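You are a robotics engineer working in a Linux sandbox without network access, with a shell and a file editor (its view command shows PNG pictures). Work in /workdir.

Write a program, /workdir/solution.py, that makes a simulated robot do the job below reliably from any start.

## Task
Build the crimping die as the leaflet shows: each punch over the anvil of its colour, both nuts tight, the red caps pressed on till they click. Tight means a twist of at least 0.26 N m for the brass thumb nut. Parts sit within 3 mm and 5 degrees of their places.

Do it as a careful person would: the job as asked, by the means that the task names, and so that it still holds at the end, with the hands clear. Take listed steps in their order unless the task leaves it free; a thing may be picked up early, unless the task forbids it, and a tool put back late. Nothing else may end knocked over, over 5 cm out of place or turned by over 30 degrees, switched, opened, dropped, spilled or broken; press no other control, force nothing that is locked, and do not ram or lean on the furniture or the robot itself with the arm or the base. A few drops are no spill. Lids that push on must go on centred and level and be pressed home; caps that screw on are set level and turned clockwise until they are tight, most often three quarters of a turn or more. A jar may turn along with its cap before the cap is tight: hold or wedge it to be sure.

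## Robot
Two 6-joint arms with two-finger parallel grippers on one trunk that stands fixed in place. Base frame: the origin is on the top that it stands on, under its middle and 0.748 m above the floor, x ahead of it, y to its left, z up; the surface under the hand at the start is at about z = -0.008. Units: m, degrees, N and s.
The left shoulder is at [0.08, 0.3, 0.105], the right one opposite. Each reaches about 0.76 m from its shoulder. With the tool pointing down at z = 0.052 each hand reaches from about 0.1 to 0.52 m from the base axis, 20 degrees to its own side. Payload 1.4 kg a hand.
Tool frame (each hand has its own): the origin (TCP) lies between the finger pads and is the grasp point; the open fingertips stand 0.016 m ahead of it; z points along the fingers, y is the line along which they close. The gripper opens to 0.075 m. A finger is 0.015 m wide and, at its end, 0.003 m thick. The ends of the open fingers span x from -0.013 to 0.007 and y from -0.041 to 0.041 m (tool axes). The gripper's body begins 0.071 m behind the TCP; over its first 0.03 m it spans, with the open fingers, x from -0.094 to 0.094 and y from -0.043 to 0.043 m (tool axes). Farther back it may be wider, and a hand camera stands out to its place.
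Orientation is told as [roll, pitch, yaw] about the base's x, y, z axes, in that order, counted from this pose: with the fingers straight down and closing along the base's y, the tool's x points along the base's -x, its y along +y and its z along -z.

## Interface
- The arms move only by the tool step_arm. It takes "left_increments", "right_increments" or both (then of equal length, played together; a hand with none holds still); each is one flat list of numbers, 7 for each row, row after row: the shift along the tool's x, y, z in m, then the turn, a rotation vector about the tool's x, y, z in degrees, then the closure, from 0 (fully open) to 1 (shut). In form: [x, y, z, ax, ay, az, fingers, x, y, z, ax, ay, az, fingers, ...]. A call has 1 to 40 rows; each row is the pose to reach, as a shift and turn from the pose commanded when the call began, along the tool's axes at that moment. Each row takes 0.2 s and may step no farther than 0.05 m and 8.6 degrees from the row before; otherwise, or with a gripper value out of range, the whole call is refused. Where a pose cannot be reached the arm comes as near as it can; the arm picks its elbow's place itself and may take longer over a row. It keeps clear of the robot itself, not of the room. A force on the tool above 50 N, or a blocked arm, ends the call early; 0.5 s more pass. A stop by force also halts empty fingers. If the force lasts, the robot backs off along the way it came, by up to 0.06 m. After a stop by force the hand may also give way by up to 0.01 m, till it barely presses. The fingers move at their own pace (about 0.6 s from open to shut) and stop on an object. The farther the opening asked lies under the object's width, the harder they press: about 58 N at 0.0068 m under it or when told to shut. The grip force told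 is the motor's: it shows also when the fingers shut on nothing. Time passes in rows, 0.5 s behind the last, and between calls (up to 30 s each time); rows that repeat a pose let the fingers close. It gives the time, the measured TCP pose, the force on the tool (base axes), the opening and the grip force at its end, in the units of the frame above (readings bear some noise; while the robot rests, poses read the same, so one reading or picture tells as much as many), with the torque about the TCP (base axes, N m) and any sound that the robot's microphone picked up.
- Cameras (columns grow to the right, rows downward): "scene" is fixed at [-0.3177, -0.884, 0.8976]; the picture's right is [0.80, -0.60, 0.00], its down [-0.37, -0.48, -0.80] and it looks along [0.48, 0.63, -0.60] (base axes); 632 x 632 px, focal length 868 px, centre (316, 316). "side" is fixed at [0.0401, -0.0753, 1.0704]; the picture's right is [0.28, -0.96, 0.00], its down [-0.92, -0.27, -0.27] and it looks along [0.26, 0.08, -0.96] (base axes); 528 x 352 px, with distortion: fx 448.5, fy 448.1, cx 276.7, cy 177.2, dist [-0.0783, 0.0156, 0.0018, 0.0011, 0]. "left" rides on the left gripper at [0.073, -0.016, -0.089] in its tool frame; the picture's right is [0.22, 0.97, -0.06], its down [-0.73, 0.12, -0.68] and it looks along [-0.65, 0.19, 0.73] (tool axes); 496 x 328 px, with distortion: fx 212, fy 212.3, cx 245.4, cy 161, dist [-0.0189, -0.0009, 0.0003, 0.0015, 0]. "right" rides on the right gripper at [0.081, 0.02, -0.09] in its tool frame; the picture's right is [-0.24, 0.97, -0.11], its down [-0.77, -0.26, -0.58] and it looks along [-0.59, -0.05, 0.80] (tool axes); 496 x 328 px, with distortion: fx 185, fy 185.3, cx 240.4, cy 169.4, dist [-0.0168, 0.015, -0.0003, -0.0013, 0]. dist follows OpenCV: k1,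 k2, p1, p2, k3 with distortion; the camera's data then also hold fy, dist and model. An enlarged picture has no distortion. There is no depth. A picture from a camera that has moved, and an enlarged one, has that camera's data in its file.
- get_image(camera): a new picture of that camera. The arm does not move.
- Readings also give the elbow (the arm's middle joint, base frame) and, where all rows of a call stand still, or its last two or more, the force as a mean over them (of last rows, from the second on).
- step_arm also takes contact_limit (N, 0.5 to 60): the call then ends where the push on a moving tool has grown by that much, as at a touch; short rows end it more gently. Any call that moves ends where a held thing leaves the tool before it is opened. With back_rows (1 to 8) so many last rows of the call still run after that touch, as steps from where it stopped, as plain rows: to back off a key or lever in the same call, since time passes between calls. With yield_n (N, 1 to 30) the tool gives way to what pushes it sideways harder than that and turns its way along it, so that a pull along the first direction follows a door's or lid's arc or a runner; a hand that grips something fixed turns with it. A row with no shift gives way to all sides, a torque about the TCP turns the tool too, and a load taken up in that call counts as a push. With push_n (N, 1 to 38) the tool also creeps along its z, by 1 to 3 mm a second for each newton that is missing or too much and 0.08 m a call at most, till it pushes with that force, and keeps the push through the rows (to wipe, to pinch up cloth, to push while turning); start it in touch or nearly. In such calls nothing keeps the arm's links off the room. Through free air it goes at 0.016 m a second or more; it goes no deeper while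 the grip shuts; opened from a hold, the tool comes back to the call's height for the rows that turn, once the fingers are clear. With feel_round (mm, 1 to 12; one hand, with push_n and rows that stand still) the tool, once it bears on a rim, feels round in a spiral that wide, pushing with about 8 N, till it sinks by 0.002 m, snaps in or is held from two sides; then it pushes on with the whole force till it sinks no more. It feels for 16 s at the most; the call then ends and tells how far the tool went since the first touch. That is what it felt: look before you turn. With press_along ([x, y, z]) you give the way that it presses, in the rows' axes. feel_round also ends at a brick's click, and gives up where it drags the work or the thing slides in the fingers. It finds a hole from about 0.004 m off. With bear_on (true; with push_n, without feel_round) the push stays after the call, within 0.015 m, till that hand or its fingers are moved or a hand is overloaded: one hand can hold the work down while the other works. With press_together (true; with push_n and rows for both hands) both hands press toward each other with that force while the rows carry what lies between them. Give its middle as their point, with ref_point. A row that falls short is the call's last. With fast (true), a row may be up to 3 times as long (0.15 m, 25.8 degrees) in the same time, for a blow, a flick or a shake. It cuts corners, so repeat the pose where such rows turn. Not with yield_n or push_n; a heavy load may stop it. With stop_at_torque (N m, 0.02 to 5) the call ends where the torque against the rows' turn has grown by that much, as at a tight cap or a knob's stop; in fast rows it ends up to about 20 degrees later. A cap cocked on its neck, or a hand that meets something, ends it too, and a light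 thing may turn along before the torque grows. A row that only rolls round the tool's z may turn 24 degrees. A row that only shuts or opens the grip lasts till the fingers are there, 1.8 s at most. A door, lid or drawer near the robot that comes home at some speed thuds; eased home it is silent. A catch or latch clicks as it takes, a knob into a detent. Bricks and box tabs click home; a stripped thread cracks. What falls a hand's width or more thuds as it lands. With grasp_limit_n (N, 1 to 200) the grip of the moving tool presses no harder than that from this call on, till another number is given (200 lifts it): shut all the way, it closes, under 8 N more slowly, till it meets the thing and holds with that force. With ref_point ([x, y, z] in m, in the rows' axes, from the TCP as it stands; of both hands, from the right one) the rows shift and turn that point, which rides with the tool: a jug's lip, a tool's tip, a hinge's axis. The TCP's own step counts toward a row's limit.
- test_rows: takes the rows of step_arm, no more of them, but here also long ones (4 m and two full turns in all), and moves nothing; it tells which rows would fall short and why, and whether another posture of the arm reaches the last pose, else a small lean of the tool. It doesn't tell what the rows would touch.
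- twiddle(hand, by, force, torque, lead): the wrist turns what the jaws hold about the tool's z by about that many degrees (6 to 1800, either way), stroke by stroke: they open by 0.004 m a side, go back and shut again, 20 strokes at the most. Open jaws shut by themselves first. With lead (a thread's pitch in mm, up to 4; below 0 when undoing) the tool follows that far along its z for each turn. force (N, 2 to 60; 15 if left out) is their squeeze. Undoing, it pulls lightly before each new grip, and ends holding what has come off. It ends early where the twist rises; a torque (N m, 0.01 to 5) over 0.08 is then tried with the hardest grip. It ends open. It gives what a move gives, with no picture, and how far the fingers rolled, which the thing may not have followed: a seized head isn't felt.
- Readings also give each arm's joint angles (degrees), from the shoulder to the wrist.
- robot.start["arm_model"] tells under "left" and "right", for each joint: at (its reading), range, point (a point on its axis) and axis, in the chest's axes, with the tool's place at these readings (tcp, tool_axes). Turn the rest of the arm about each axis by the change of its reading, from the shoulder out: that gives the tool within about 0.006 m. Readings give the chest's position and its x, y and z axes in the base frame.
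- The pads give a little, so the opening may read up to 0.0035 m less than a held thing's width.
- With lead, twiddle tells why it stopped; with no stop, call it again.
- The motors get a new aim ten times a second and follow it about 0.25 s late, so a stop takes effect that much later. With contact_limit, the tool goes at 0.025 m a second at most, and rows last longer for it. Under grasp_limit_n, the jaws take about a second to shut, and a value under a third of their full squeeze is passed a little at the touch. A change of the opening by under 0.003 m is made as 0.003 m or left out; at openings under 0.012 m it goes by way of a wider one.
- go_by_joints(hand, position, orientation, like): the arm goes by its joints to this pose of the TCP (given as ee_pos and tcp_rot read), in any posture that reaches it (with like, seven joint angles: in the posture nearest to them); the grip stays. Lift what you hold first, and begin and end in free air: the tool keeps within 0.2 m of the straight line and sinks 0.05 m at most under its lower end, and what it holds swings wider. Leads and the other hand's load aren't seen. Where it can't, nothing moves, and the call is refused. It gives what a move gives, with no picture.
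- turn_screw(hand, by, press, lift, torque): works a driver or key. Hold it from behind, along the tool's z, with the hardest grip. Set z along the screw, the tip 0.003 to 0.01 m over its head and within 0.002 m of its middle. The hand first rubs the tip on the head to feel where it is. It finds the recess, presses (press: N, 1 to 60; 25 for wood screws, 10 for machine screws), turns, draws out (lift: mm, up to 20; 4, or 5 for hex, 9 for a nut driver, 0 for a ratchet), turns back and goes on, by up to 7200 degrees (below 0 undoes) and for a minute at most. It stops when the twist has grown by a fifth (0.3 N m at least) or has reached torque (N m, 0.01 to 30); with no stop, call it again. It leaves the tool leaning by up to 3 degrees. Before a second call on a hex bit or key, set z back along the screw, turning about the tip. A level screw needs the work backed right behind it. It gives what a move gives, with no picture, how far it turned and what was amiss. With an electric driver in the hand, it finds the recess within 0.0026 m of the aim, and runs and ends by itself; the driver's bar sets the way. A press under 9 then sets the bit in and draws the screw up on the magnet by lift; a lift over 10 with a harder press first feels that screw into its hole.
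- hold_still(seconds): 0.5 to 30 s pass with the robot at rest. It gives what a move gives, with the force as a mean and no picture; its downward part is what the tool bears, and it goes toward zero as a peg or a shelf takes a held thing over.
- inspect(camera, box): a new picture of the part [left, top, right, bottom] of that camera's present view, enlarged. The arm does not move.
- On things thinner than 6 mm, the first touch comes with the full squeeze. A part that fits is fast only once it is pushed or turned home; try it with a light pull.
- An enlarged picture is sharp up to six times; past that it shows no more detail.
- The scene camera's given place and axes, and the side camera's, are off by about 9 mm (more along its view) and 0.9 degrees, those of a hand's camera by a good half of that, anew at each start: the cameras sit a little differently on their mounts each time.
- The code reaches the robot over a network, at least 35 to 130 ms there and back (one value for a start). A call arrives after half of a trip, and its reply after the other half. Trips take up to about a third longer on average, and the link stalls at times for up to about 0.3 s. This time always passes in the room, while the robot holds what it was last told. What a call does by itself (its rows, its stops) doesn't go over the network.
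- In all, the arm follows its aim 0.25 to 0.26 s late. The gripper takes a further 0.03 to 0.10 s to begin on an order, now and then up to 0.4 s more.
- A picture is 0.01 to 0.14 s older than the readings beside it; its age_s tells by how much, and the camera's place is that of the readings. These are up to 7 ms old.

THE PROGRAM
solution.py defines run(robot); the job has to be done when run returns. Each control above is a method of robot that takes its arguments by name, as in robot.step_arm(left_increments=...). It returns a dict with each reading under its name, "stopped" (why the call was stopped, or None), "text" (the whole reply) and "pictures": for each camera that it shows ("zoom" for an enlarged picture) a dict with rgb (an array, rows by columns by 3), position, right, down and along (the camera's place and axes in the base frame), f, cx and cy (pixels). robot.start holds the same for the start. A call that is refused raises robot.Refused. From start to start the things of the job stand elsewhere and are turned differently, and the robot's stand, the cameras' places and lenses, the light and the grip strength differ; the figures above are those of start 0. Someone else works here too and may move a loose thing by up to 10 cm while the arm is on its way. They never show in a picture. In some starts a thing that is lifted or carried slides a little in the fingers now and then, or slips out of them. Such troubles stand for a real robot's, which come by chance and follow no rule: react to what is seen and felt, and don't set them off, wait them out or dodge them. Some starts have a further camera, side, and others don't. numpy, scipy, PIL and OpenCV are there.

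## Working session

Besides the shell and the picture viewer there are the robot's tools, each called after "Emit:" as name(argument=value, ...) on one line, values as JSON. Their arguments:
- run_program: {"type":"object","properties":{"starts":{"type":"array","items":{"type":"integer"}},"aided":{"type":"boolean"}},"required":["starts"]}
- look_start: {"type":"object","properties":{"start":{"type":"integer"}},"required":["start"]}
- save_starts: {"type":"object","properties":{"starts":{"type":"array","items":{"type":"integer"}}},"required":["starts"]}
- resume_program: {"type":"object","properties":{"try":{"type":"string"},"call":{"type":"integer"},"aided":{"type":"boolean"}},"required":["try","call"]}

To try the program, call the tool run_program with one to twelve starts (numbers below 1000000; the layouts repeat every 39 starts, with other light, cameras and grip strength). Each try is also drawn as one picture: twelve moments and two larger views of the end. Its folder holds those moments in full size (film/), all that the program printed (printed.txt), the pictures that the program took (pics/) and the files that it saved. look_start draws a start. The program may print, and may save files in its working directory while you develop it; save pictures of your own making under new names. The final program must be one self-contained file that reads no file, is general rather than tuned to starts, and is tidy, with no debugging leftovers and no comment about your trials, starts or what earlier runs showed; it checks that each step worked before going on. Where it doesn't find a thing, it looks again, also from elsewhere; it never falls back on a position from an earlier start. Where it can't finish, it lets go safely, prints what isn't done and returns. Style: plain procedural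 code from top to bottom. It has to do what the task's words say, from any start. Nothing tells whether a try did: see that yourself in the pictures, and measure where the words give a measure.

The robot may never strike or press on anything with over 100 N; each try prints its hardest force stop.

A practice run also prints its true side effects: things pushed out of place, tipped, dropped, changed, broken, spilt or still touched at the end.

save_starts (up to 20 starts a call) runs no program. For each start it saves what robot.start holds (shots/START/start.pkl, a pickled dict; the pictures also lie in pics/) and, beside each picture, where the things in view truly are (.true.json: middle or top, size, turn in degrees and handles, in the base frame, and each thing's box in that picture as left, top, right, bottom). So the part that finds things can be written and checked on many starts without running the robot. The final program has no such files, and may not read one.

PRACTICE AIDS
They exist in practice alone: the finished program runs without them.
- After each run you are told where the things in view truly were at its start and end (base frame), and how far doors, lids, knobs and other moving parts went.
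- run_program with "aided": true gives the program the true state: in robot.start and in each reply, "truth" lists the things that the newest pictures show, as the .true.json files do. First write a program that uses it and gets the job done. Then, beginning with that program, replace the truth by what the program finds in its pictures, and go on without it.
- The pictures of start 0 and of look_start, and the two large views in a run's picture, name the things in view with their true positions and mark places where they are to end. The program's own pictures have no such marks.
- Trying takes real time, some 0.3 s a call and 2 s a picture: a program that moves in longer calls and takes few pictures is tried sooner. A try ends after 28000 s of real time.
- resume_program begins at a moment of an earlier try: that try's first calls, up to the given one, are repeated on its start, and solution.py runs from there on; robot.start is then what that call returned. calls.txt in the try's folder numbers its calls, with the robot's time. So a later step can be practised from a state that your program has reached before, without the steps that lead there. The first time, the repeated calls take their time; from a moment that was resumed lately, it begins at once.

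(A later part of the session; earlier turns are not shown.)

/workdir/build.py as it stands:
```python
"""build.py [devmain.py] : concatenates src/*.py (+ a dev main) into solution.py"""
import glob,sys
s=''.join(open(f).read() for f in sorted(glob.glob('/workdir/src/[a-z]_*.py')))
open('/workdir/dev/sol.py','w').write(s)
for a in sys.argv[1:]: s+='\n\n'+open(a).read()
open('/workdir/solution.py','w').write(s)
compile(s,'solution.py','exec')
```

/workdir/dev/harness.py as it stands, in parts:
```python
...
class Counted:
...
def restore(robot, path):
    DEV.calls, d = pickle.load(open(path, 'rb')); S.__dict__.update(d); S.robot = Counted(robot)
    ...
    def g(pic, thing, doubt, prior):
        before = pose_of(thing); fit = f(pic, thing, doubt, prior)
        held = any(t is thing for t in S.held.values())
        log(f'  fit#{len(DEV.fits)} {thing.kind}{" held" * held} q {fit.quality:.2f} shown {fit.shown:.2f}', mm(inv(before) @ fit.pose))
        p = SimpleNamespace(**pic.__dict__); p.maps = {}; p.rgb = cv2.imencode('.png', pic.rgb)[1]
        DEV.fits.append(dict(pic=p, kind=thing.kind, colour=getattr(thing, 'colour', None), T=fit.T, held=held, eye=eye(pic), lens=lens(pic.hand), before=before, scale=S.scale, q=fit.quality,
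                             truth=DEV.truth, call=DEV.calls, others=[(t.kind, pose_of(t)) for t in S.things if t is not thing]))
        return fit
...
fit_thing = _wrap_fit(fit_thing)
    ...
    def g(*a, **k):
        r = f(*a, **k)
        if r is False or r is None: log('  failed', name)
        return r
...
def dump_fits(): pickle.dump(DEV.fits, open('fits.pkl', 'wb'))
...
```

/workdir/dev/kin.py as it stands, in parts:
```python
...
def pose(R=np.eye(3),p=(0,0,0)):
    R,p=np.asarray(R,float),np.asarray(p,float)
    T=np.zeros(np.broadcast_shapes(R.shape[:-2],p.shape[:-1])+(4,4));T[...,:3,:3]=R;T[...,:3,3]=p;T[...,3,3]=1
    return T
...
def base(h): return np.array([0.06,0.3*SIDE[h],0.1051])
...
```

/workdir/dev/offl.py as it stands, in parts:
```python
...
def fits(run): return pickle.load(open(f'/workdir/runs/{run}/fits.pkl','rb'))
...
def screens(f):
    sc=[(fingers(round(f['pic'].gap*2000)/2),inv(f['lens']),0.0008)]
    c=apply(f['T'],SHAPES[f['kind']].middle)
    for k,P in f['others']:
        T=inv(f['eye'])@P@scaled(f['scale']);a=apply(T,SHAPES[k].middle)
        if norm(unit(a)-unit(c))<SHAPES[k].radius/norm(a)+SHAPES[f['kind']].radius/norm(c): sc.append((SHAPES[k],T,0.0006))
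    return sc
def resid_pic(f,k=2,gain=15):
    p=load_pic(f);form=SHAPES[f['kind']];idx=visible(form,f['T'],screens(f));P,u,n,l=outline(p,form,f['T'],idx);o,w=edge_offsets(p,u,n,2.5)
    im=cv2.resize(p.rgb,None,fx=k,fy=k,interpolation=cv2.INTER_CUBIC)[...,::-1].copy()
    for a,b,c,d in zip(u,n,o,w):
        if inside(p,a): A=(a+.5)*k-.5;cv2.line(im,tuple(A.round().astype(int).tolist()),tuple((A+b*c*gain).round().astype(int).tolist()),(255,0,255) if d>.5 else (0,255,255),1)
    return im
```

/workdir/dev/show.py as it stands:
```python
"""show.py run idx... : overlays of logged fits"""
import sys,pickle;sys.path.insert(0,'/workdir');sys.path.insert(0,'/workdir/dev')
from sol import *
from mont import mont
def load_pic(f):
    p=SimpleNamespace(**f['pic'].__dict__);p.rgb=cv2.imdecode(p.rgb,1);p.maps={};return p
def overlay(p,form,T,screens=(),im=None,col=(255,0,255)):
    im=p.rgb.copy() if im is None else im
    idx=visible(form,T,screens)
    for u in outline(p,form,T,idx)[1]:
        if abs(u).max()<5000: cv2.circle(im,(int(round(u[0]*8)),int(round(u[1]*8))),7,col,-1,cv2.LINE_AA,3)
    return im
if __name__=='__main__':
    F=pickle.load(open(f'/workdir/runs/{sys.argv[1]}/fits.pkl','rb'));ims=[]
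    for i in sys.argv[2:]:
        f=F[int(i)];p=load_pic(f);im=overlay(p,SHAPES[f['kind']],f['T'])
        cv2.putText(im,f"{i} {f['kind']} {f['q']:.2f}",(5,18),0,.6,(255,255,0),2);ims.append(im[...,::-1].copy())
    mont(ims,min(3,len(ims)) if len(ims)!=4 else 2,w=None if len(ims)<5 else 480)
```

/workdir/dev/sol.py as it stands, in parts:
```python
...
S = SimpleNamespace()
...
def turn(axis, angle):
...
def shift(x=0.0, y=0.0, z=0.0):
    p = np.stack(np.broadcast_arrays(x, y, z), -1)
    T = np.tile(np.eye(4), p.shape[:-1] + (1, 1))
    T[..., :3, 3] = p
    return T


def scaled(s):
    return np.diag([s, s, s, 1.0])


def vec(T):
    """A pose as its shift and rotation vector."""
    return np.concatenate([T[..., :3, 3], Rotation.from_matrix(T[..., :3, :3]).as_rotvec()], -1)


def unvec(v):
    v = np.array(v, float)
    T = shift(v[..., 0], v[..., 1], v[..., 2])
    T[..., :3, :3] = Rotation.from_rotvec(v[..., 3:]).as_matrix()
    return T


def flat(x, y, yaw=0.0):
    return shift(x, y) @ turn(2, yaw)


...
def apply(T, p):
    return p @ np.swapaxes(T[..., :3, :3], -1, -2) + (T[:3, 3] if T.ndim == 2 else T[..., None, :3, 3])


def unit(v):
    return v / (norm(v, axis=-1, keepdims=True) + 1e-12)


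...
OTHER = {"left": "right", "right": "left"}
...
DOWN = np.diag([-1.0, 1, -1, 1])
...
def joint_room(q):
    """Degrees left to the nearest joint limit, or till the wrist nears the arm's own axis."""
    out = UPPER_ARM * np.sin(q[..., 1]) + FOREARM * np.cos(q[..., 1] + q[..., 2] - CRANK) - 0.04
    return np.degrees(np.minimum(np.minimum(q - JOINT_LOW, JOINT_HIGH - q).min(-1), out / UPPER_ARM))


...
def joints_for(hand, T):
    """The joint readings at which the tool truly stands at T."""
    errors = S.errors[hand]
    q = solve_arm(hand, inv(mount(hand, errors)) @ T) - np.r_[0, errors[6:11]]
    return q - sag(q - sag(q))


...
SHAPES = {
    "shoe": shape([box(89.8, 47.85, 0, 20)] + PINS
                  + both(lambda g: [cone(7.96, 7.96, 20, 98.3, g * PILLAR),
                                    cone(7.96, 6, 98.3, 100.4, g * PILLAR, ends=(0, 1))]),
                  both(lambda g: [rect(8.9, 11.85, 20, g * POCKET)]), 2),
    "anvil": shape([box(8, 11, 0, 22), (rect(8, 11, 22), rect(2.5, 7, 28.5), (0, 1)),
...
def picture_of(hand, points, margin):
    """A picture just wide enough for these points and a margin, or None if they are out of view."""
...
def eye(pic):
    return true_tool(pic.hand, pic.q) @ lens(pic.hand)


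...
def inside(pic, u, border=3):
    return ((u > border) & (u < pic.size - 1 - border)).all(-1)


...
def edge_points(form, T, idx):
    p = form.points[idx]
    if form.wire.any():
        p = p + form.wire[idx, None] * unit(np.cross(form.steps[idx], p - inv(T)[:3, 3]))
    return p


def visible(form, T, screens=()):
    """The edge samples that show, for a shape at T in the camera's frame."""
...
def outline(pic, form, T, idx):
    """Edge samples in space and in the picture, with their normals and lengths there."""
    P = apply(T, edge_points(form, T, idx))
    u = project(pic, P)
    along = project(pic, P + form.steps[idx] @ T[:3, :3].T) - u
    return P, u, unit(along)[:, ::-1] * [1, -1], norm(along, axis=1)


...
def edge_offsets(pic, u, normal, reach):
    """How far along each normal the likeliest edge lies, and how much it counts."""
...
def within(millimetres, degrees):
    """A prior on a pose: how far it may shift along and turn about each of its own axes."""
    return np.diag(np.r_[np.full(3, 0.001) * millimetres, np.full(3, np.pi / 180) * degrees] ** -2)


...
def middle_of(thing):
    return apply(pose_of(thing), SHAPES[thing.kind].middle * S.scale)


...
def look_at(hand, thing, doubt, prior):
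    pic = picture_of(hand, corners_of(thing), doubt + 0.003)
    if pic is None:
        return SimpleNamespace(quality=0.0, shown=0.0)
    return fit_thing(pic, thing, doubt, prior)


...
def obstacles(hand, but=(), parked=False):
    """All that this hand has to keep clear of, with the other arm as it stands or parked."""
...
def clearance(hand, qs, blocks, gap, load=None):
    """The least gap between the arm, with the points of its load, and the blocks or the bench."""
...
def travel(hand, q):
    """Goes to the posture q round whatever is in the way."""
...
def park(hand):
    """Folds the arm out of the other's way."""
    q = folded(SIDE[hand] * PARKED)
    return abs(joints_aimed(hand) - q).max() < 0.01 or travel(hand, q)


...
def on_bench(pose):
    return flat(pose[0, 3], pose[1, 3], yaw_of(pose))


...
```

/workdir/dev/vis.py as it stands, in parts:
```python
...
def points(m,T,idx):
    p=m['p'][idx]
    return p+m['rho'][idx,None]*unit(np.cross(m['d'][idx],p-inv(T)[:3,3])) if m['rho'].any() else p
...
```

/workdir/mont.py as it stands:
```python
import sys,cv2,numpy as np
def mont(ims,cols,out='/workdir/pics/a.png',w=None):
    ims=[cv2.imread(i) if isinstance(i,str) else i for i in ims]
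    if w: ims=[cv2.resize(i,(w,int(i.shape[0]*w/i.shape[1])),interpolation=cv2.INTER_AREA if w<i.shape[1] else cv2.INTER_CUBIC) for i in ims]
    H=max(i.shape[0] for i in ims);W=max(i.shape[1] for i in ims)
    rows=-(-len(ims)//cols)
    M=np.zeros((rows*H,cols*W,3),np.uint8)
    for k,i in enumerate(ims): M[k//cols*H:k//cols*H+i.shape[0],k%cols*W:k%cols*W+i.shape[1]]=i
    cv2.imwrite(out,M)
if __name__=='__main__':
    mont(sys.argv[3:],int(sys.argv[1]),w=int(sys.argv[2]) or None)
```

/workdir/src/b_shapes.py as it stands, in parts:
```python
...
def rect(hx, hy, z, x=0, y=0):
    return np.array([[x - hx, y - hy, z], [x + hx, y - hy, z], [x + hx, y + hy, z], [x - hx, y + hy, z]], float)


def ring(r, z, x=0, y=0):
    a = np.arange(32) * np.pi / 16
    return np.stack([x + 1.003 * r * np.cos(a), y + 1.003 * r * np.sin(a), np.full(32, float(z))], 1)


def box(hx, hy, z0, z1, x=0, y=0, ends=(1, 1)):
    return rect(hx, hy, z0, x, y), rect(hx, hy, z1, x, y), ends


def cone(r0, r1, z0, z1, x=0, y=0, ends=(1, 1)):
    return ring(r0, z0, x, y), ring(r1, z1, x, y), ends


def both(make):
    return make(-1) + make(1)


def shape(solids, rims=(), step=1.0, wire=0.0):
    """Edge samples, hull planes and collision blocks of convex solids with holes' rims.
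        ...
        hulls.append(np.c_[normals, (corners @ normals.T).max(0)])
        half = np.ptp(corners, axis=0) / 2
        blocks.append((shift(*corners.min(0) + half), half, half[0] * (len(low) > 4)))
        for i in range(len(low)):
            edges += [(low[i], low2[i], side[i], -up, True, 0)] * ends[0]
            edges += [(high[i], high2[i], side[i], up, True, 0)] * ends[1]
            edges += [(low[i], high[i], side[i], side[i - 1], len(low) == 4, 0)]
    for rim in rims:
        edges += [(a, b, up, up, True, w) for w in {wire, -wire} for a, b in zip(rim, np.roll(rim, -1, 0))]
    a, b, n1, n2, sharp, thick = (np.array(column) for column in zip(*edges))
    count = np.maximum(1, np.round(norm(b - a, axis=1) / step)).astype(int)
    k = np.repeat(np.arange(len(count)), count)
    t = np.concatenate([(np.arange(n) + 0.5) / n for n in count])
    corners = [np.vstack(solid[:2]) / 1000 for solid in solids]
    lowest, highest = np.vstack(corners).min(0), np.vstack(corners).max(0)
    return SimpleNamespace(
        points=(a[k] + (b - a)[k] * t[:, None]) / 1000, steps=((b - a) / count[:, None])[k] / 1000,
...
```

View /workdir/pics/a.png

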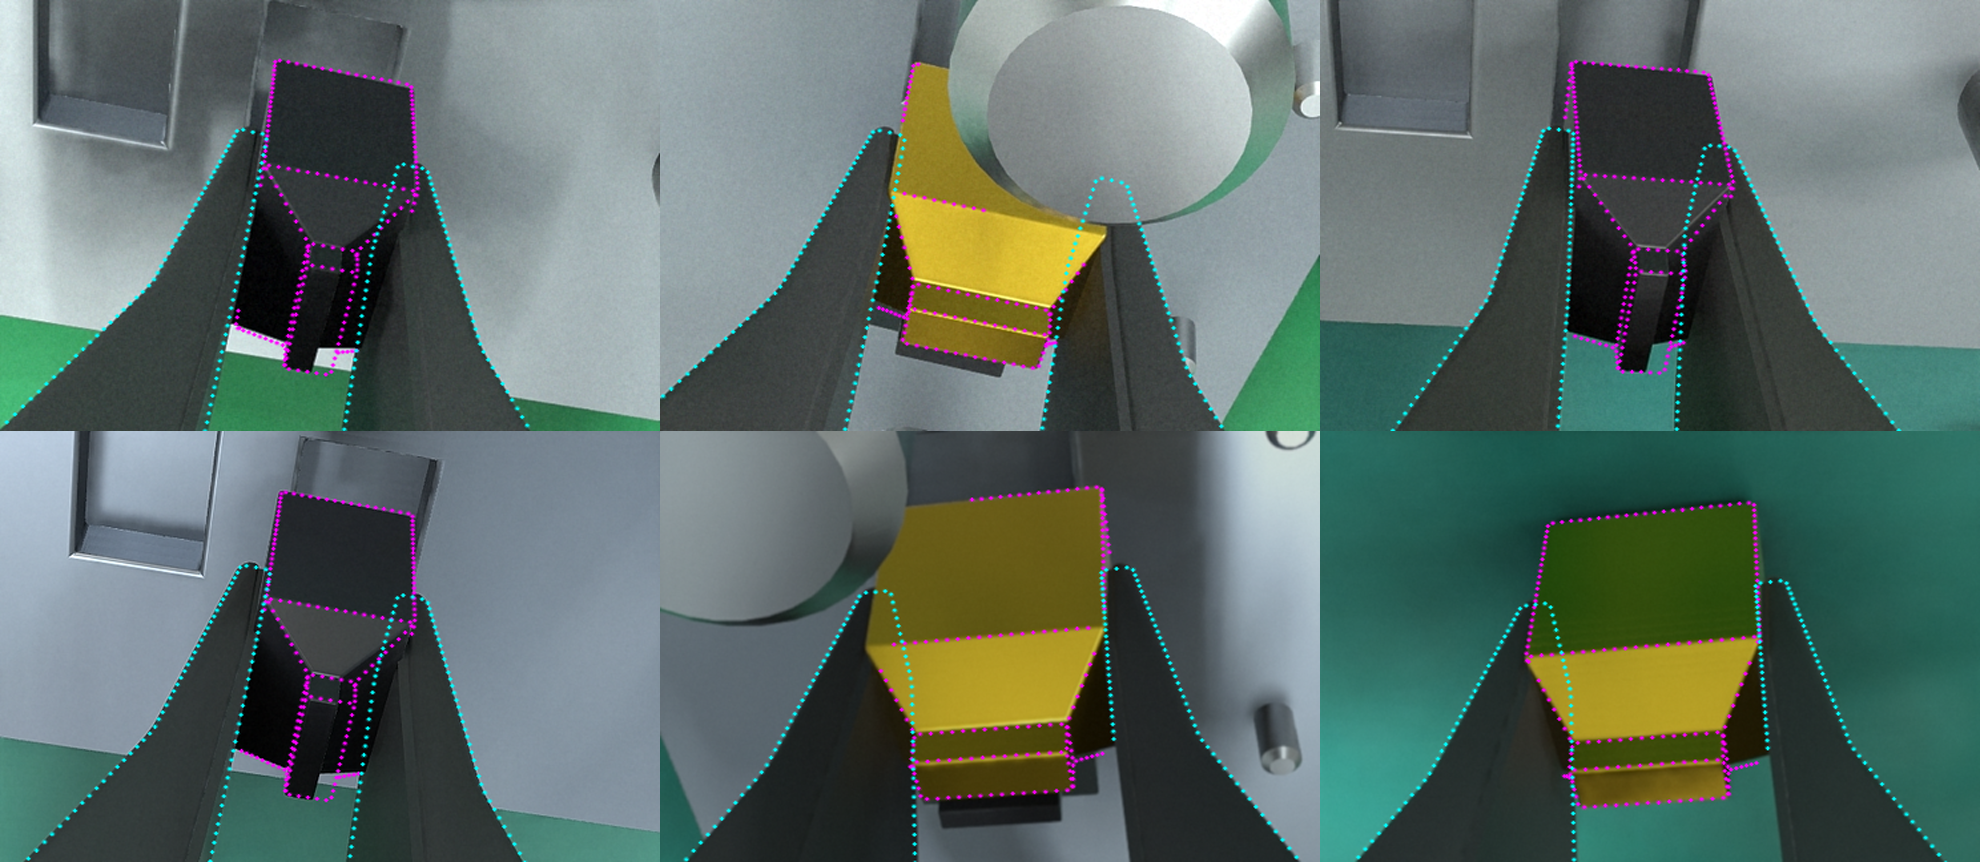

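```bash
cd /workdir; cat > dev/m_views.py <<'E'
def run(robot):
    import glob
    st=os.getcwd().split('_')[-1]
    restore(robot,min(glob.glob(f'/workdir/runs/025_{st}/ck_*.pkl')))
    done=set()
    try:
      for t in S.things[1:]+[S.shoe]:
        if (t.kind,t.colour) in done: continue
        done.add((t.kind,t.colour));hand='left' if t.pose[1,3]>0 else 'right';park(OTHER[hand]);n=400;U=S.random.uniform
        big=SHAPES[t.kind].radius
        tools=shift(*middle_of(t))@turn(2,U(0,7,n))@DOWN@turn(1,U(-.6,.6,n))@turn(0,U(-.3,.3,n))@shift(*(np.array([0.8,0,-0.6])*(0.025+big)))
        qs=joints_for(hand,tools);qs=qs[joint_room(qs)>2];qs=qs[clearance(hand,qs,obstacles(hand),0.075)>0.012][:8]
        for q in qs[np.argsort(qs[:,5])]:
            if travel(hand,q):
                look_at(hand,t,0.003,within(2,1))
                if t is S.shoe:
                    for pts in ([[-24,-34,25],[24,-34,25],[-24,10,20],[24,10,20]],[[68,0,95]],[[-68,0,95]]):
                        pic=picture_of(hand,apply(t.pose,np.array(pts)*S.scale/1000),0.012)
                        if pic: fit_thing(pic,t,0.002,within(2,1))
    finally: dump_fits()
E
python3 build.py dev/harness.py dev/m_views.py; ls runs/025_start[34]/ck*
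```

```text
runs/025_start3/ck_240.pkl
runs/025_start4/ck_240.pkl
runs/025_start4/ck_260.pkl
```

Emit:
resume_program(try="025_start3", call=240)

```text
start 3: the program ran to its end; ended at 463 s after 228 calls; force stops 0; side effects: none; picture: runs/026_start3/film.png
truly, at the start (base frame, m): die shoe middle [0.224, -0.073, 0.045], turned -148.0 degrees; black anvil middle [0.317, 0.291, 0.013], turned 56.0 degrees; black punch middle [0.405, 0.014, 0.017], turned -73.0 degrees; gold anvil middle [0.353, 0.074, 0.013], turned 50.0 degrees; gold punch middle [0.273, -0.271, 0.017], turned -174.0 degrees; white terminal guide middle [0.258, 0.423, 0.006], turned -139.0 degrees; stop collar middle [0.302, 0.192, 0.006], turned 169.0 degrees; green die spring middle [0.308, 0.062, 0.014], turned -85.0 degrees; stop collar middle [0.371, 0.297, 0.006], turned 172.0 degrees; green die spring middle [0.475, 0.408, 0.014], turned -33.0 degrees; blue punch plate middle [0.463, 0.09, 0.018], turned 89.0 degrees; clamp bridge middle [0.432, -0.396, 0.011], turned 119.0 degrees; brass thumb nut middle [0.24, 0.076, 0.006], turned -109.0 degrees; red pillar cap middle [0.524, -0.288, 0.005], turned -72.0 degrees; brass thumb nut middle [0.168, 0.113, 0.006], turned -14.0 degrees; red pillar cap middle [0.151, -0.248, 0.005], turned 141.0 degrees
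truly, at the end (base frame, m): die shoe middle [0.224, -0.073, 0.045], turned -148.0 degrees; black anvil middle [0.317, 0.291, 0.013], turned 56.0 degrees; black punch middle [0.405, 0.014, 0.017], turned -73.0 degrees; gold anvil middle [0.353, 0.074, 0.013], turned 50.0 degrees; gold punch middle [0.273, -0.271, 0.017], turned -174.0 degrees; white terminal guide middle [0.258, 0.423, 0.006], turned -139.0 degrees; stop collar middle [0.302, 0.192, 0.006], turned 169.0 degrees; green die spring middle [0.308, 0.062, 0.014], turned -85.0 degrees; stop collar middle [0.371, 0.297, 0.006], turned 172.0 degrees; green die spring middle [0.475, 0.408, 0.014], turned -33.0 degrees; blue punch plate middle [0.463, 0.09, 0.018], turned 89.0 degrees; clamp bridge middle [0.433, -0.458, 0.011], turned 118.0 degrees; brass thumb nut middle [0.24, 0.076, 0.006], turned -109.0 degrees; red pillar cap middle [0.524, -0.288, 0.005], turned -72.0 degrees; brass thumb nut middle [0.168, 0.113, 0.006], turned -14.0 degrees; red pillar cap middle [0.151, -0.248, 0.005], turned 141.0 degrees
```

```bash
cd /workdir; cat > /tmp/a.py <<'E'
import sys;sys.path[:0]=['/workdir/dev']
from offl import *
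F=fits('026_start3');ims=[]
import collections;print(collections.Counter((f['kind'],f['colour']) for f in F))
for k in ('anvil','punch'):
  for c in ('black','gold'):
    G=sorted([f for f in F if f['kind']==k and f['colour']==c],key=lambda f:unit(inv(f['T'])[:3,3])[2])
    for f in G[:3]+G[-1:]: ims.append(load_pic(f).rgb[...,::-1])
mont(ims,4)
E
python3 /tmp/a.py
```

```text
Counter({('shoe', None): 32, ('anvil', 'black'): 8, ('punch', 'black'): 8, ('anvil', 'gold'): 8, ('punch', 'gold'): 8, ('guide', None): 8, ('collar', None): 8, ('spring', None): 8, ('plate', None): 8, ('bridge', None): 8, ('nut', None): 8, ('cap', None): 8})
```

View /workdir/pics/a.png

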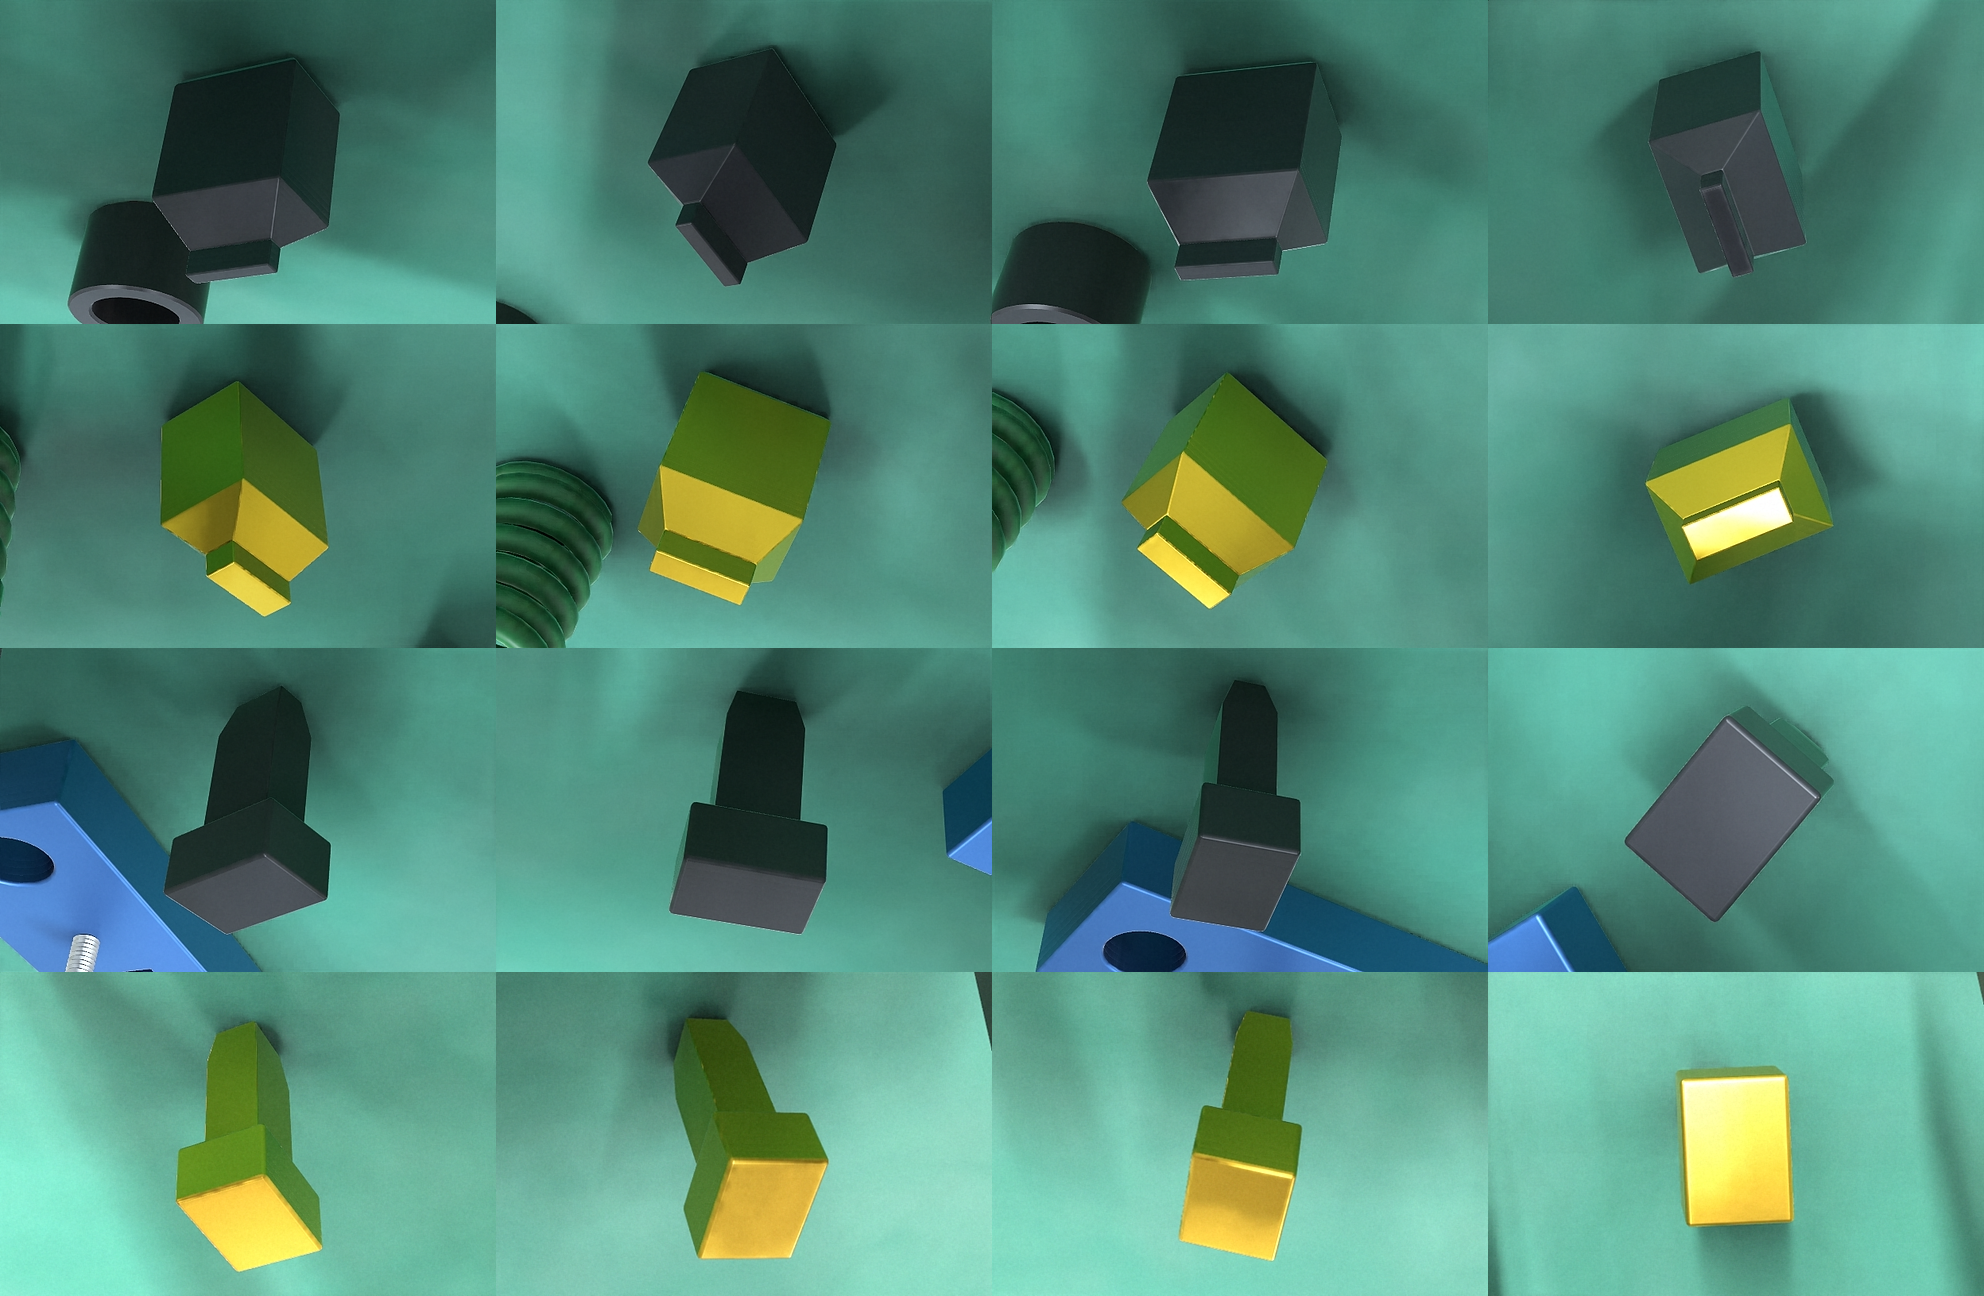

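```bash
cd /workdir; cat > /tmp/a.py <<'E'
import sys;sys.path[:0]=['/workdir/dev']
from offl import *
F=fits('026_start3');ims=[]
for k in ('guide','collar','spring','plate','nut','cap'):
    G=sorted([f for f in F if f['kind']==k],key=lambda f:unit(inv(f['T'])[:3,3])[2])
    for f in G[:2]+G[-1:]: ims.append(load_pic(f).rgb[...,::-1])
G=[f for f in F if f['kind']=='bridge'];print([round(f['q'],2) for f in G])
ims+=[load_pic(f).rgb[...,::-1] for f in G[:2]]
mont(ims,4)
E
python3 /tmp/a.py
```

```text
[np.float64(0.17), np.float64(0.16), np.float64(0.1), np.float64(0.16), np.float64(0.17), np.float64(0.17), np.float64(0.19), np.float64(0.17)]
```

View /workdir/pics/a.png

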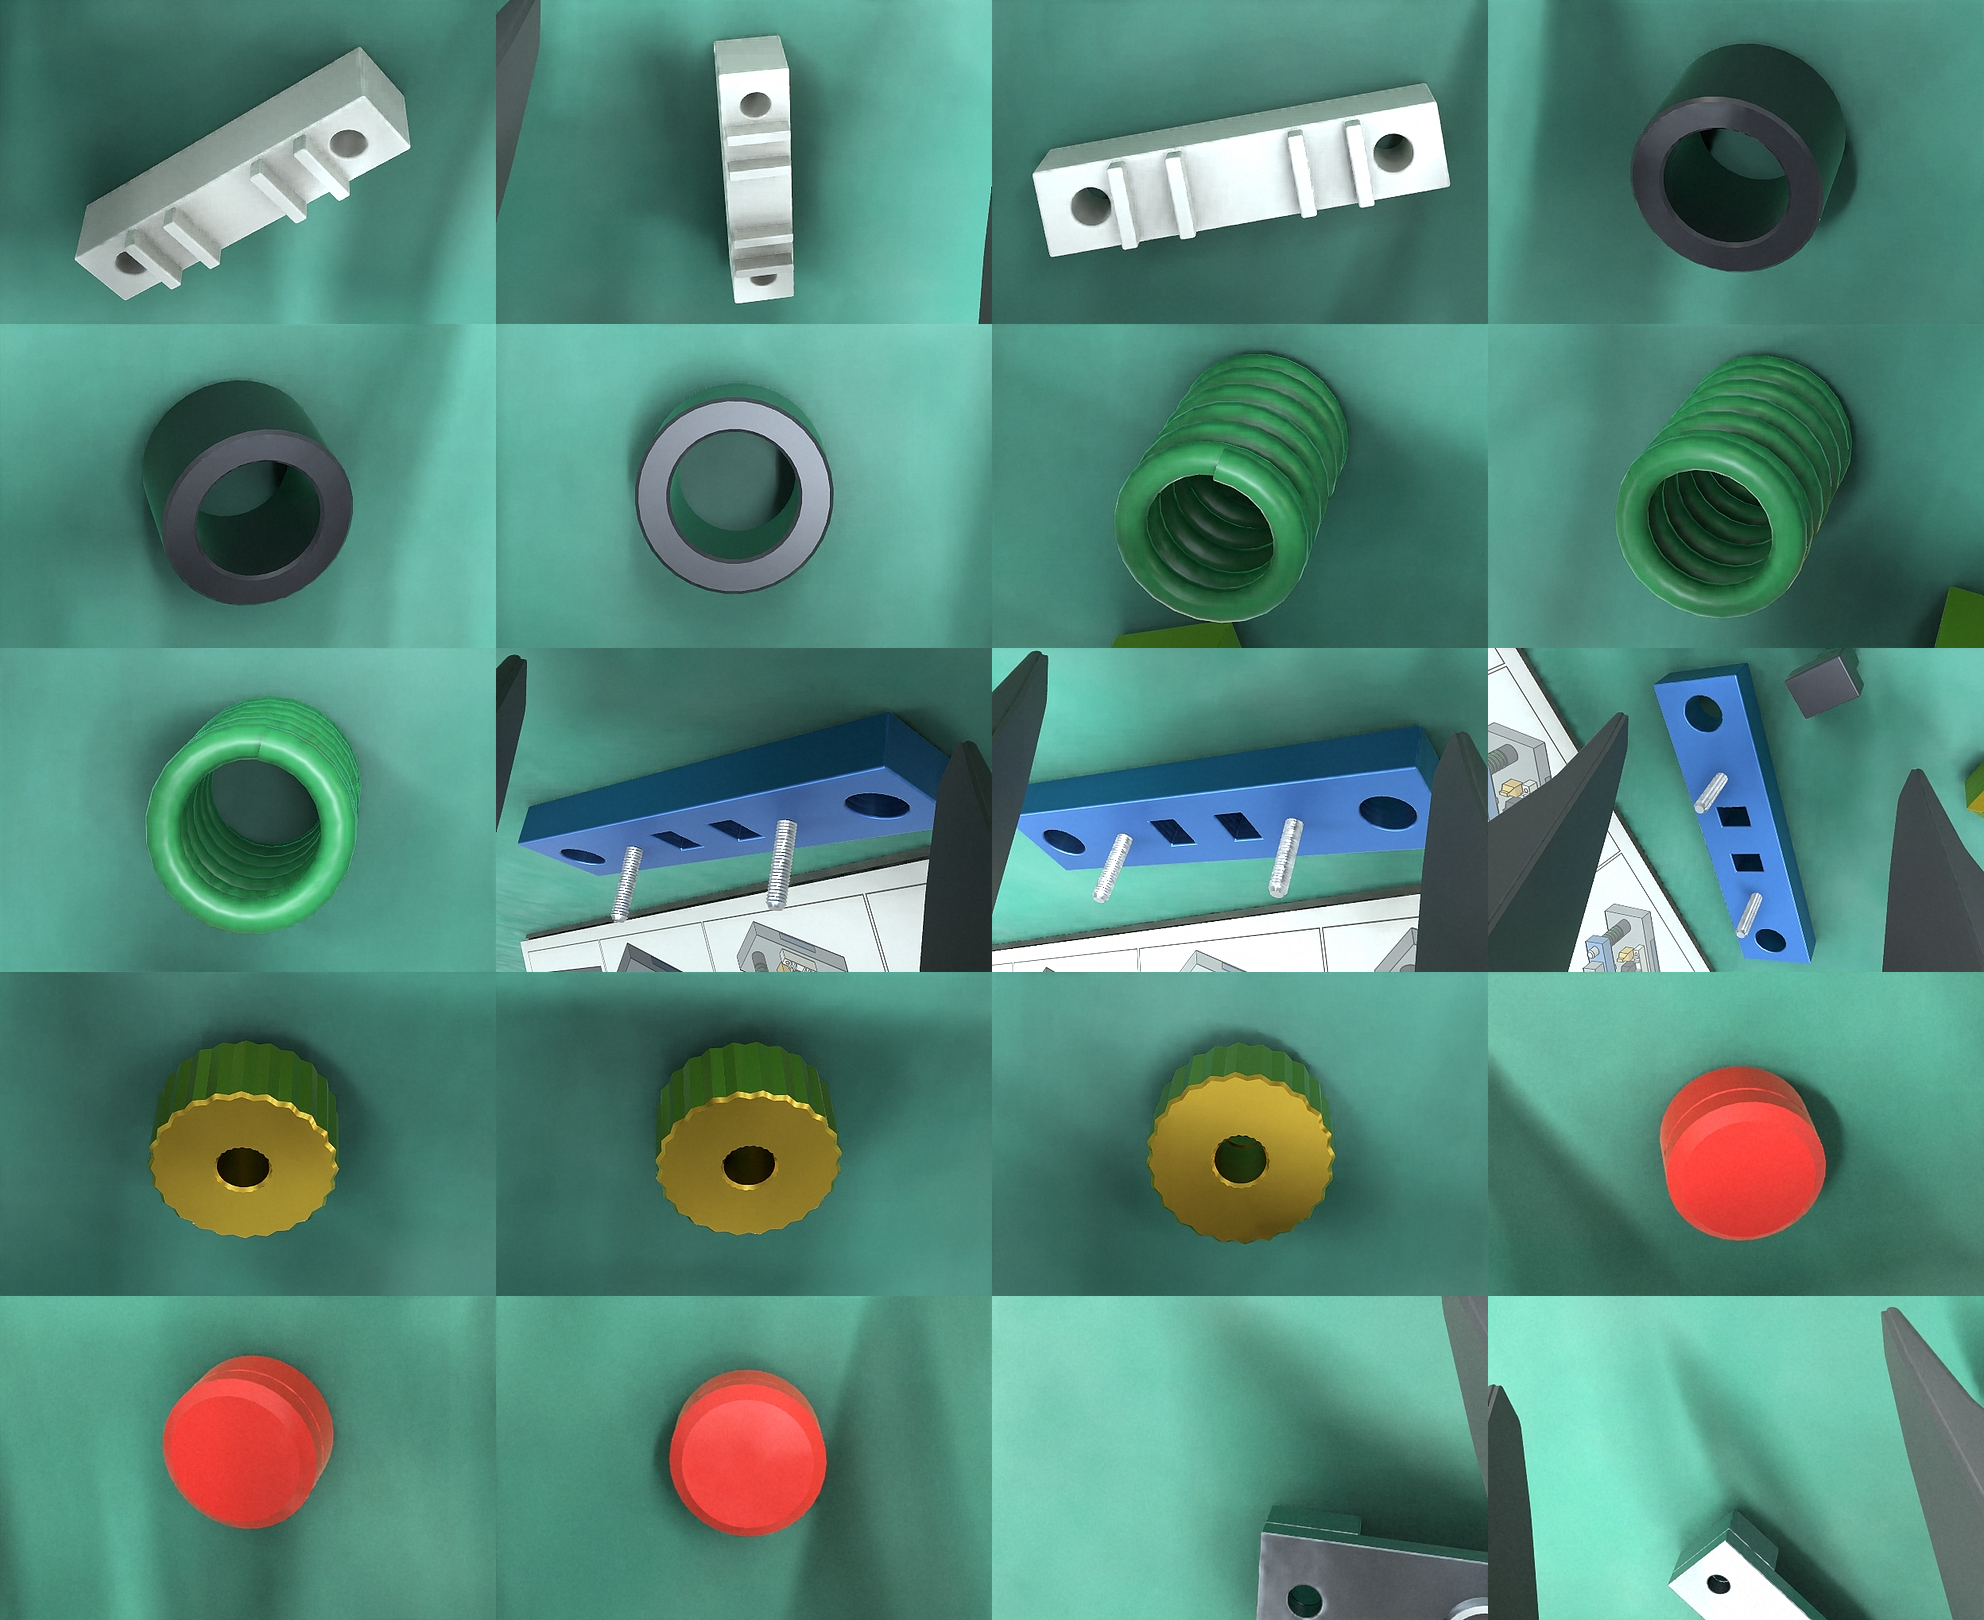

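Emit:
resume_program(try="025_start4", call=240)

```text
start 4: the program ran to its end; ended at 385 s after 210 calls; force stops 0; side effects: none; picture: runs/027_start4/film.png
truly, at the start (base frame, m): die shoe middle [0.223, 0.025, 0.042], turned -76.0 degrees; black anvil middle [0.162, 0.413, 0.007], turned 60.0 degrees; black punch middle [0.289, -0.187, 0.011], turned -80.0 degrees; gold anvil middle [0.138, -0.063, 0.007], turned -11.0 degrees; gold punch middle [0.323, -0.058, 0.011], turned 40.0 degrees; white terminal guide middle [0.047, -0.153, 0.0], turned 175.0 degrees; stop collar middle [0.111, 0.047, 0.0], turned -165.0 degrees; green die spring middle [0.195, 0.207, 0.008], turned -156.0 degrees; stop collar middle [0.216, -0.337, 0.0], turned -72.0 degrees; green die spring middle [0.351, 0.184, 0.008], turned -45.0 degrees; blue punch plate middle [0.377, 0.009, 0.012], turned -81.0 degrees; clamp bridge middle [0.386, 0.413, 0.005], turned 165.0 degrees; brass thumb nut middle [0.36, -0.292, 0.0], turned -20.0 degrees; red pillar cap middle [0.078, 0.098, -0.002], turned 32.0 degrees; brass thumb nut middle [0.186, -0.183, 0.0], turned 19.0 degrees; red pillar cap middle [0.295, 0.314, -0.002], turned 177.0 degrees
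truly, at the end (base frame, m): die shoe middle [0.223, 0.025, 0.042], turned -76.0 degrees; black anvil middle [0.162, 0.413, 0.007], turned 60.0 degrees; black punch middle [0.289, -0.187, 0.011], turned -80.0 degrees; gold anvil middle [0.138, -0.063, 0.007], turned -11.0 degrees; white terminal guide middle [0.047, -0.153, 0.0], turned 175.0 degrees; stop collar middle [0.111, 0.047, 0.0], turned -165.0 degrees; green die spring middle [0.195, 0.207, 0.008], turned -156.0 degrees; stop collar middle [0.216, -0.337, 0.0], turned -72.0 degrees; green die spring middle [0.351, 0.184, 0.008], turned -45.0 degrees; blue punch plate middle [0.377, 0.009, 0.012], turned -81.0 degrees; clamp bridge middle [0.368, 0.4, 0.005], turned 166.0 degrees; brass thumb nut middle [0.36, -0.292, 0.0], turned -20.0 degrees; red pillar cap middle [0.078, 0.098, -0.002], turned 32.0 degrees; brass thumb nut middle [0.127, -0.148, 0.0], turned 22.0 degrees; red pillar cap middle [0.295, 0.314, -0.002], turned 177.0 degrees; wooden punch block middle [0.387, -0.169, 0.01], turned -80.0 degrees
```

```bash
cd /workdir; cat > dev/ba.py <<'E'
import sys;sys.path[:0]=['/workdir/dev']
from offl import *
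M={
'anvil':(dict(a=8,b=11,z0=0,h=22,c=2.5,d=7,h2=28.2,c2=2.5,d2=7,h3=32),lambda a,b,z0,h,c,d,h2,c2,d2,h3:shape([box(a,b,z0,h),(rect(a,b,h),rect(c,d,h2),(0,1)),box(c2,d2,h2,h3,ends=(0,1))])),
'punch':(dict(a0=3.8,b0=5.4,z0=0,a=5,b=7,h=8,c=7.9,d=10.9,h2=31,h3=41),lambda a0,b0,z0,a,b,h,c,d,h2,h3:shape([(rect(a0,b0,z0),rect(a,b,h),(1,0)),box(a,b,h,h2,ends=(0,0)),box(c,d,h2,h3)])),
'guide':(dict(a=32,b=7,z0=0,h=14,w=1,b2=7,h2=18,x1=9.5,x2=18.5,r=3.15,P=24),lambda a,b,z0,h,w,b2,h2,x1,x2,r,P:shape([box(a,b,z0,h)]+both(lambda g:[box(w,b2,h,h2,g*x) for x in (x1,x2)]),both(lambda g:[ring(r,h,g*P)]))),
'collar':(dict(R=13,z0=0.3,h=17.6,r=8.55,h2=17.7),lambda R,z0,h,r,h2:shape([cone(R,R,z0,h)],[ring(r,h2)])),
'spring':(dict(R=13.25,r=11.16,h=31.7,z0=2.2,w=2.2),lambda R,r,h,z0,w:shape([cone(R,R,4,28,ends=(0,0))],[ring(r,h),ring(r,z0)],wire=w)),
'plate':(dict(a=83.9,b=19.9,z0=0,h=16,rs=2.7,hs=41,rt=1.8,ht=42,St=36,r=8.8,P=68,c=5.8,d=7.8,Q=14,hr=16),lambda a,b,z0,h,rs,hs,rt,ht,St,r,P,c,d,Q,hr:shape([box(a,b,z0,h)]+both(lambda g:[cone(rs,rs,h,hs,g*St,ends=(1,0)),cone(rs,rt,hs,ht,g*St)]),both(lambda g:[ring(r,max(hr,h),g*P),rect(c,d,max(hr,h),g*Q)]),1.5)),
'bridge':(dict(a=45.9,b=13.9,h1=12,h=18,rk=8.5,hk=27,rk2=7.7,hk2=28,w=9.9,z0=0,r=3.7,St=36),lambda a,b,h1,h,rk,hk,rk2,hk2,w,z0,r,St:shape([box(a,b,h1,h),cone(rk,rk,h,hk),cone(rk,rk2,hk,hk2,ends=(0,1))]+both(lambda g:[box(w,b,z0,h1,g*(a-w),ends=(1,0))]),both(lambda g:[ring(r,h,g*St)]))),
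'nut':(dict(R=12.1,z0=6.3,h=17.7,r=3.45,h2=17.8),lambda R,z0,h,r,h2:shape([cone(6.5,6.5,0,6),cone(R,R,z0,h)],[ring(r,max(h2,h))])),
'cap':(dict(R=12,z0=0.2,h=12,r=10,h2=14),lambda R,z0,h,r,h2:shape([cone(R,R,z0,h),cone(R,r,h,h2,ends=(0,1))])),
'shoe':(dict(a=89.8,b=47.85,z0=0,h=19.9,rp=2.45,hp=28,rp2=1.35,hp2=29,P=24,Y=-34,R=7.96,H=98.3,R2=6,H2=100.4,X=68,c=8.9,d=11.85,Q=14,Y0=0,Y1=0),lambda a,b,z0,h,rp,hp,rp2,hp2,P,Y,R,H,R2,H2,X,c,d,Q,Y0,Y1:shape([box(a,b,z0,h)]+both(lambda g:[cone(rp,rp,h,hp,g*P,Y),cone(rp,rp2,hp,hp2,g*P,Y,(0,1)),cone(R,R,h,H,g*X,Y0),cone(R,R2,H,H2,g*X,Y0,ends=(0,1))]),both(lambda g:[rect(c,d,h,g*Q,Y1)]),2)),
}
def ba(kind,F,init={},show=False):
    p0,make=M[kind];p0={**p0,**init};names=list(p0);p=np.array([p0[k] for k in names],float)+0.0013*np.arange(len(p0));pi=p.copy();n=len(p)
    runs=sorted({f['run'] for f in F});base={r:on_bench(next(f['before'] for f in F if f['run']==r)) for r in runs}
    for f in F: f['p']=load_pic(f);f['sc']=screens(f)
    for reach in (8,6,5,4,3,2.5,2.5,2.5):
        form=make(*p);D=[make(*(p+1e-5*np.eye(n)[i])) for i in range(n)]
        N=n+3*len(runs)+6*len(F);H=np.eye(N)*1e-3;g=np.zeros(N);H[:n,:n]+=np.eye(n);g[:n]=pi-p;qs=[]
        for k,f in enumerate(F):
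            pic,T=f['p'],f['T'];idx=visible(form,T,f['sc']);P,u,nm,l=outline(pic,form,T,idx);l=np.minimum(l/8,1)*inside(pic,u)
            o,w=edge_offsets(pic,u,nm,reach);qs.append((l*w*(abs(o)<1.2)).sum()/l.sum());w=l*w/(1+(o/(0.45*reach))**2)**2
            G=np.c_[nm,-(nm*P[:,:2]).sum(1)/P[:,2]]*pic.f/P[:,2:]@T[:3,:3];J=np.zeros((len(idx),N));a=n+3*len(runs)+6*k
            J[:,a:a+6]=np.c_[G,np.cross(form.points[idx],G)]
            for i in range(n): J[:,i]=((edge_points(D[i],T,idx)-edge_points(form,T,idx))*G).sum(1)/1e-5
            H+=(J.T*w)@J;g+=(J.T*w)@o
            r=runs.index(f['run']);e=vec(inv(inv(f['eye'])@base[f['run']]@scaled(f['scale']))@T);J=np.zeros((6,N));J[:,a:a+6]=np.eye(6);J[[0,1,5],n+3*r+np.arange(3)]=-1;W=within(.5,.2)
            H+=J.T@W@J;g-=J.T@W@e;f['e']=e
        x=np.linalg.solve(H,g);p+=x[:n]
        for i,r in enumerate(runs): base[r]=base[r]@flat(*x[n+3*i:n+3*i+3])
        for k,f in enumerate(F): a=n+3*len(runs)+6*k;f['T']=f['T']@unvec(x[a:a+6])
    print(kind,len(F),'q %.2f'%np.mean(qs),' '.join(f'{k}={v:.2f}' for k,v in zip(names,p)),'z',[round(1000*np.mean([f['e'][2] for f in F if f['run']==r]),2).item() for r in runs])
    return make(*p)
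if __name__=='__main__':
    F=[dict(f,run=r) for r in ('026_start3','027_start4') for f in fits(r)];ims=[]
    for k,c in dict.fromkeys((f['kind'],f['colour']) for f in F):
        if sys.argv[1:] and k not in sys.argv[1:]: continue
        G=[f for f in F if f['kind']==k and f['colour']==c and f['q']>.3]
        SHAPES[k]=ba(k,G,dict(c=1.5,c2=1.5) if (k,c)==('anvil','black') else {})
        ims+=[resid_pic(f,2,10) for f in (G[::max(1,len(G)//6)][:6] if sys.argv[1:] else G[-1:])]
        for f in G: del f['p']
    mont(ims,2 if sys.argv[1:] else 3,w=None if sys.argv[1:] else 660)
E
sed -i 's/for w in {wire, -wire}/for w in sorted({wire, -wire})/' src/b_shapes.py; python3 build.py; time python3 dev/ba.py
```

```text
anvil 16 q 0.86 a=7.95 b=10.99 z0=2.24 h=22.84 c=1.42 d=6.96 h2=28.88 c2=1.42 d2=6.98 h3=32.66 z [-0.03, 0.16]
punch 16 q 0.80 a0=2.86 b0=5.51 z0=0.52 a=4.93 b=6.98 h=8.50 c=7.93 d=10.83 h2=30.78 h3=41.28 z [-0.17, 0.2]
anvil 16 q 0.93 a=7.95 b=10.97 z0=1.95 h=22.67 c=2.54 d=6.93 h2=28.77 c2=2.56 d2=6.97 h3=32.58 z [0.12, -0.0]
punch 16 q 0.89 a0=3.93 b0=5.47 z0=1.43 a=4.91 b=6.94 h=9.33 c=7.87 d=10.87 h2=31.80 h3=42.08 z [0.44, -0.3]
guide 16 q 0.82 a=32.09 b=7.01 z0=1.22 h=14.69 w=1.12 b2=6.95 h2=18.67 x1=9.54 x2=18.58 r=3.14 P=24.13 z [0.47, -0.39]
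collar 12 q 0.90 R=13.01 z0=0.92 h=18.08 r=8.55 h2=17.71 z [0.17, -0.28]
spring 16 q 0.79 R=13.31 r=11.15 h=32.30 z0=3.12 w=2.24 z [-0.06, 0.11]
plate 16 q 0.87 a=83.87 b=19.81 z0=0.71 h=15.97 rs=2.95 hs=41.07 rt=1.99 ht=42.54 St=36.02 r=8.71 P=68.05 c=5.60 d=7.57 Q=14.01 hr=16.00 z [0.19, -0.15]
bridge 2 q 0.80 a=46.30 b=14.01 h1=12.35 h=18.38 rk=9.06 hk=27.64 rk2=8.02 hk2=28.50 w=10.03 z0=0.87 r=3.67 St=36.34 z [0.34]
nut 8 q 0.67 R=12.26 z0=6.96 h=18.05 r=3.47 h2=18.08 z [0.04]
cap 15 q 0.89 R=12.03 z0=2.04 h=13.65 r=10.00 h2=15.67 z [0.74, -0.66]
shoe 62 q 0.91 a=89.76 b=47.83 z0=0.82 h=20.09 rp=2.48 hp=28.38 rp2=1.48 hp2=29.40 P=24.01 Y=-34.05 R=7.97 H=98.56 R2=6.02 H2=100.64 X=68.10 c=8.92 d=11.87 Q=14.01 Y0=0.02 Y1=-0.06 z [0.19, -0.16]
real	0m11.167s
user	0m20.948s
sys	0m0.299s
```

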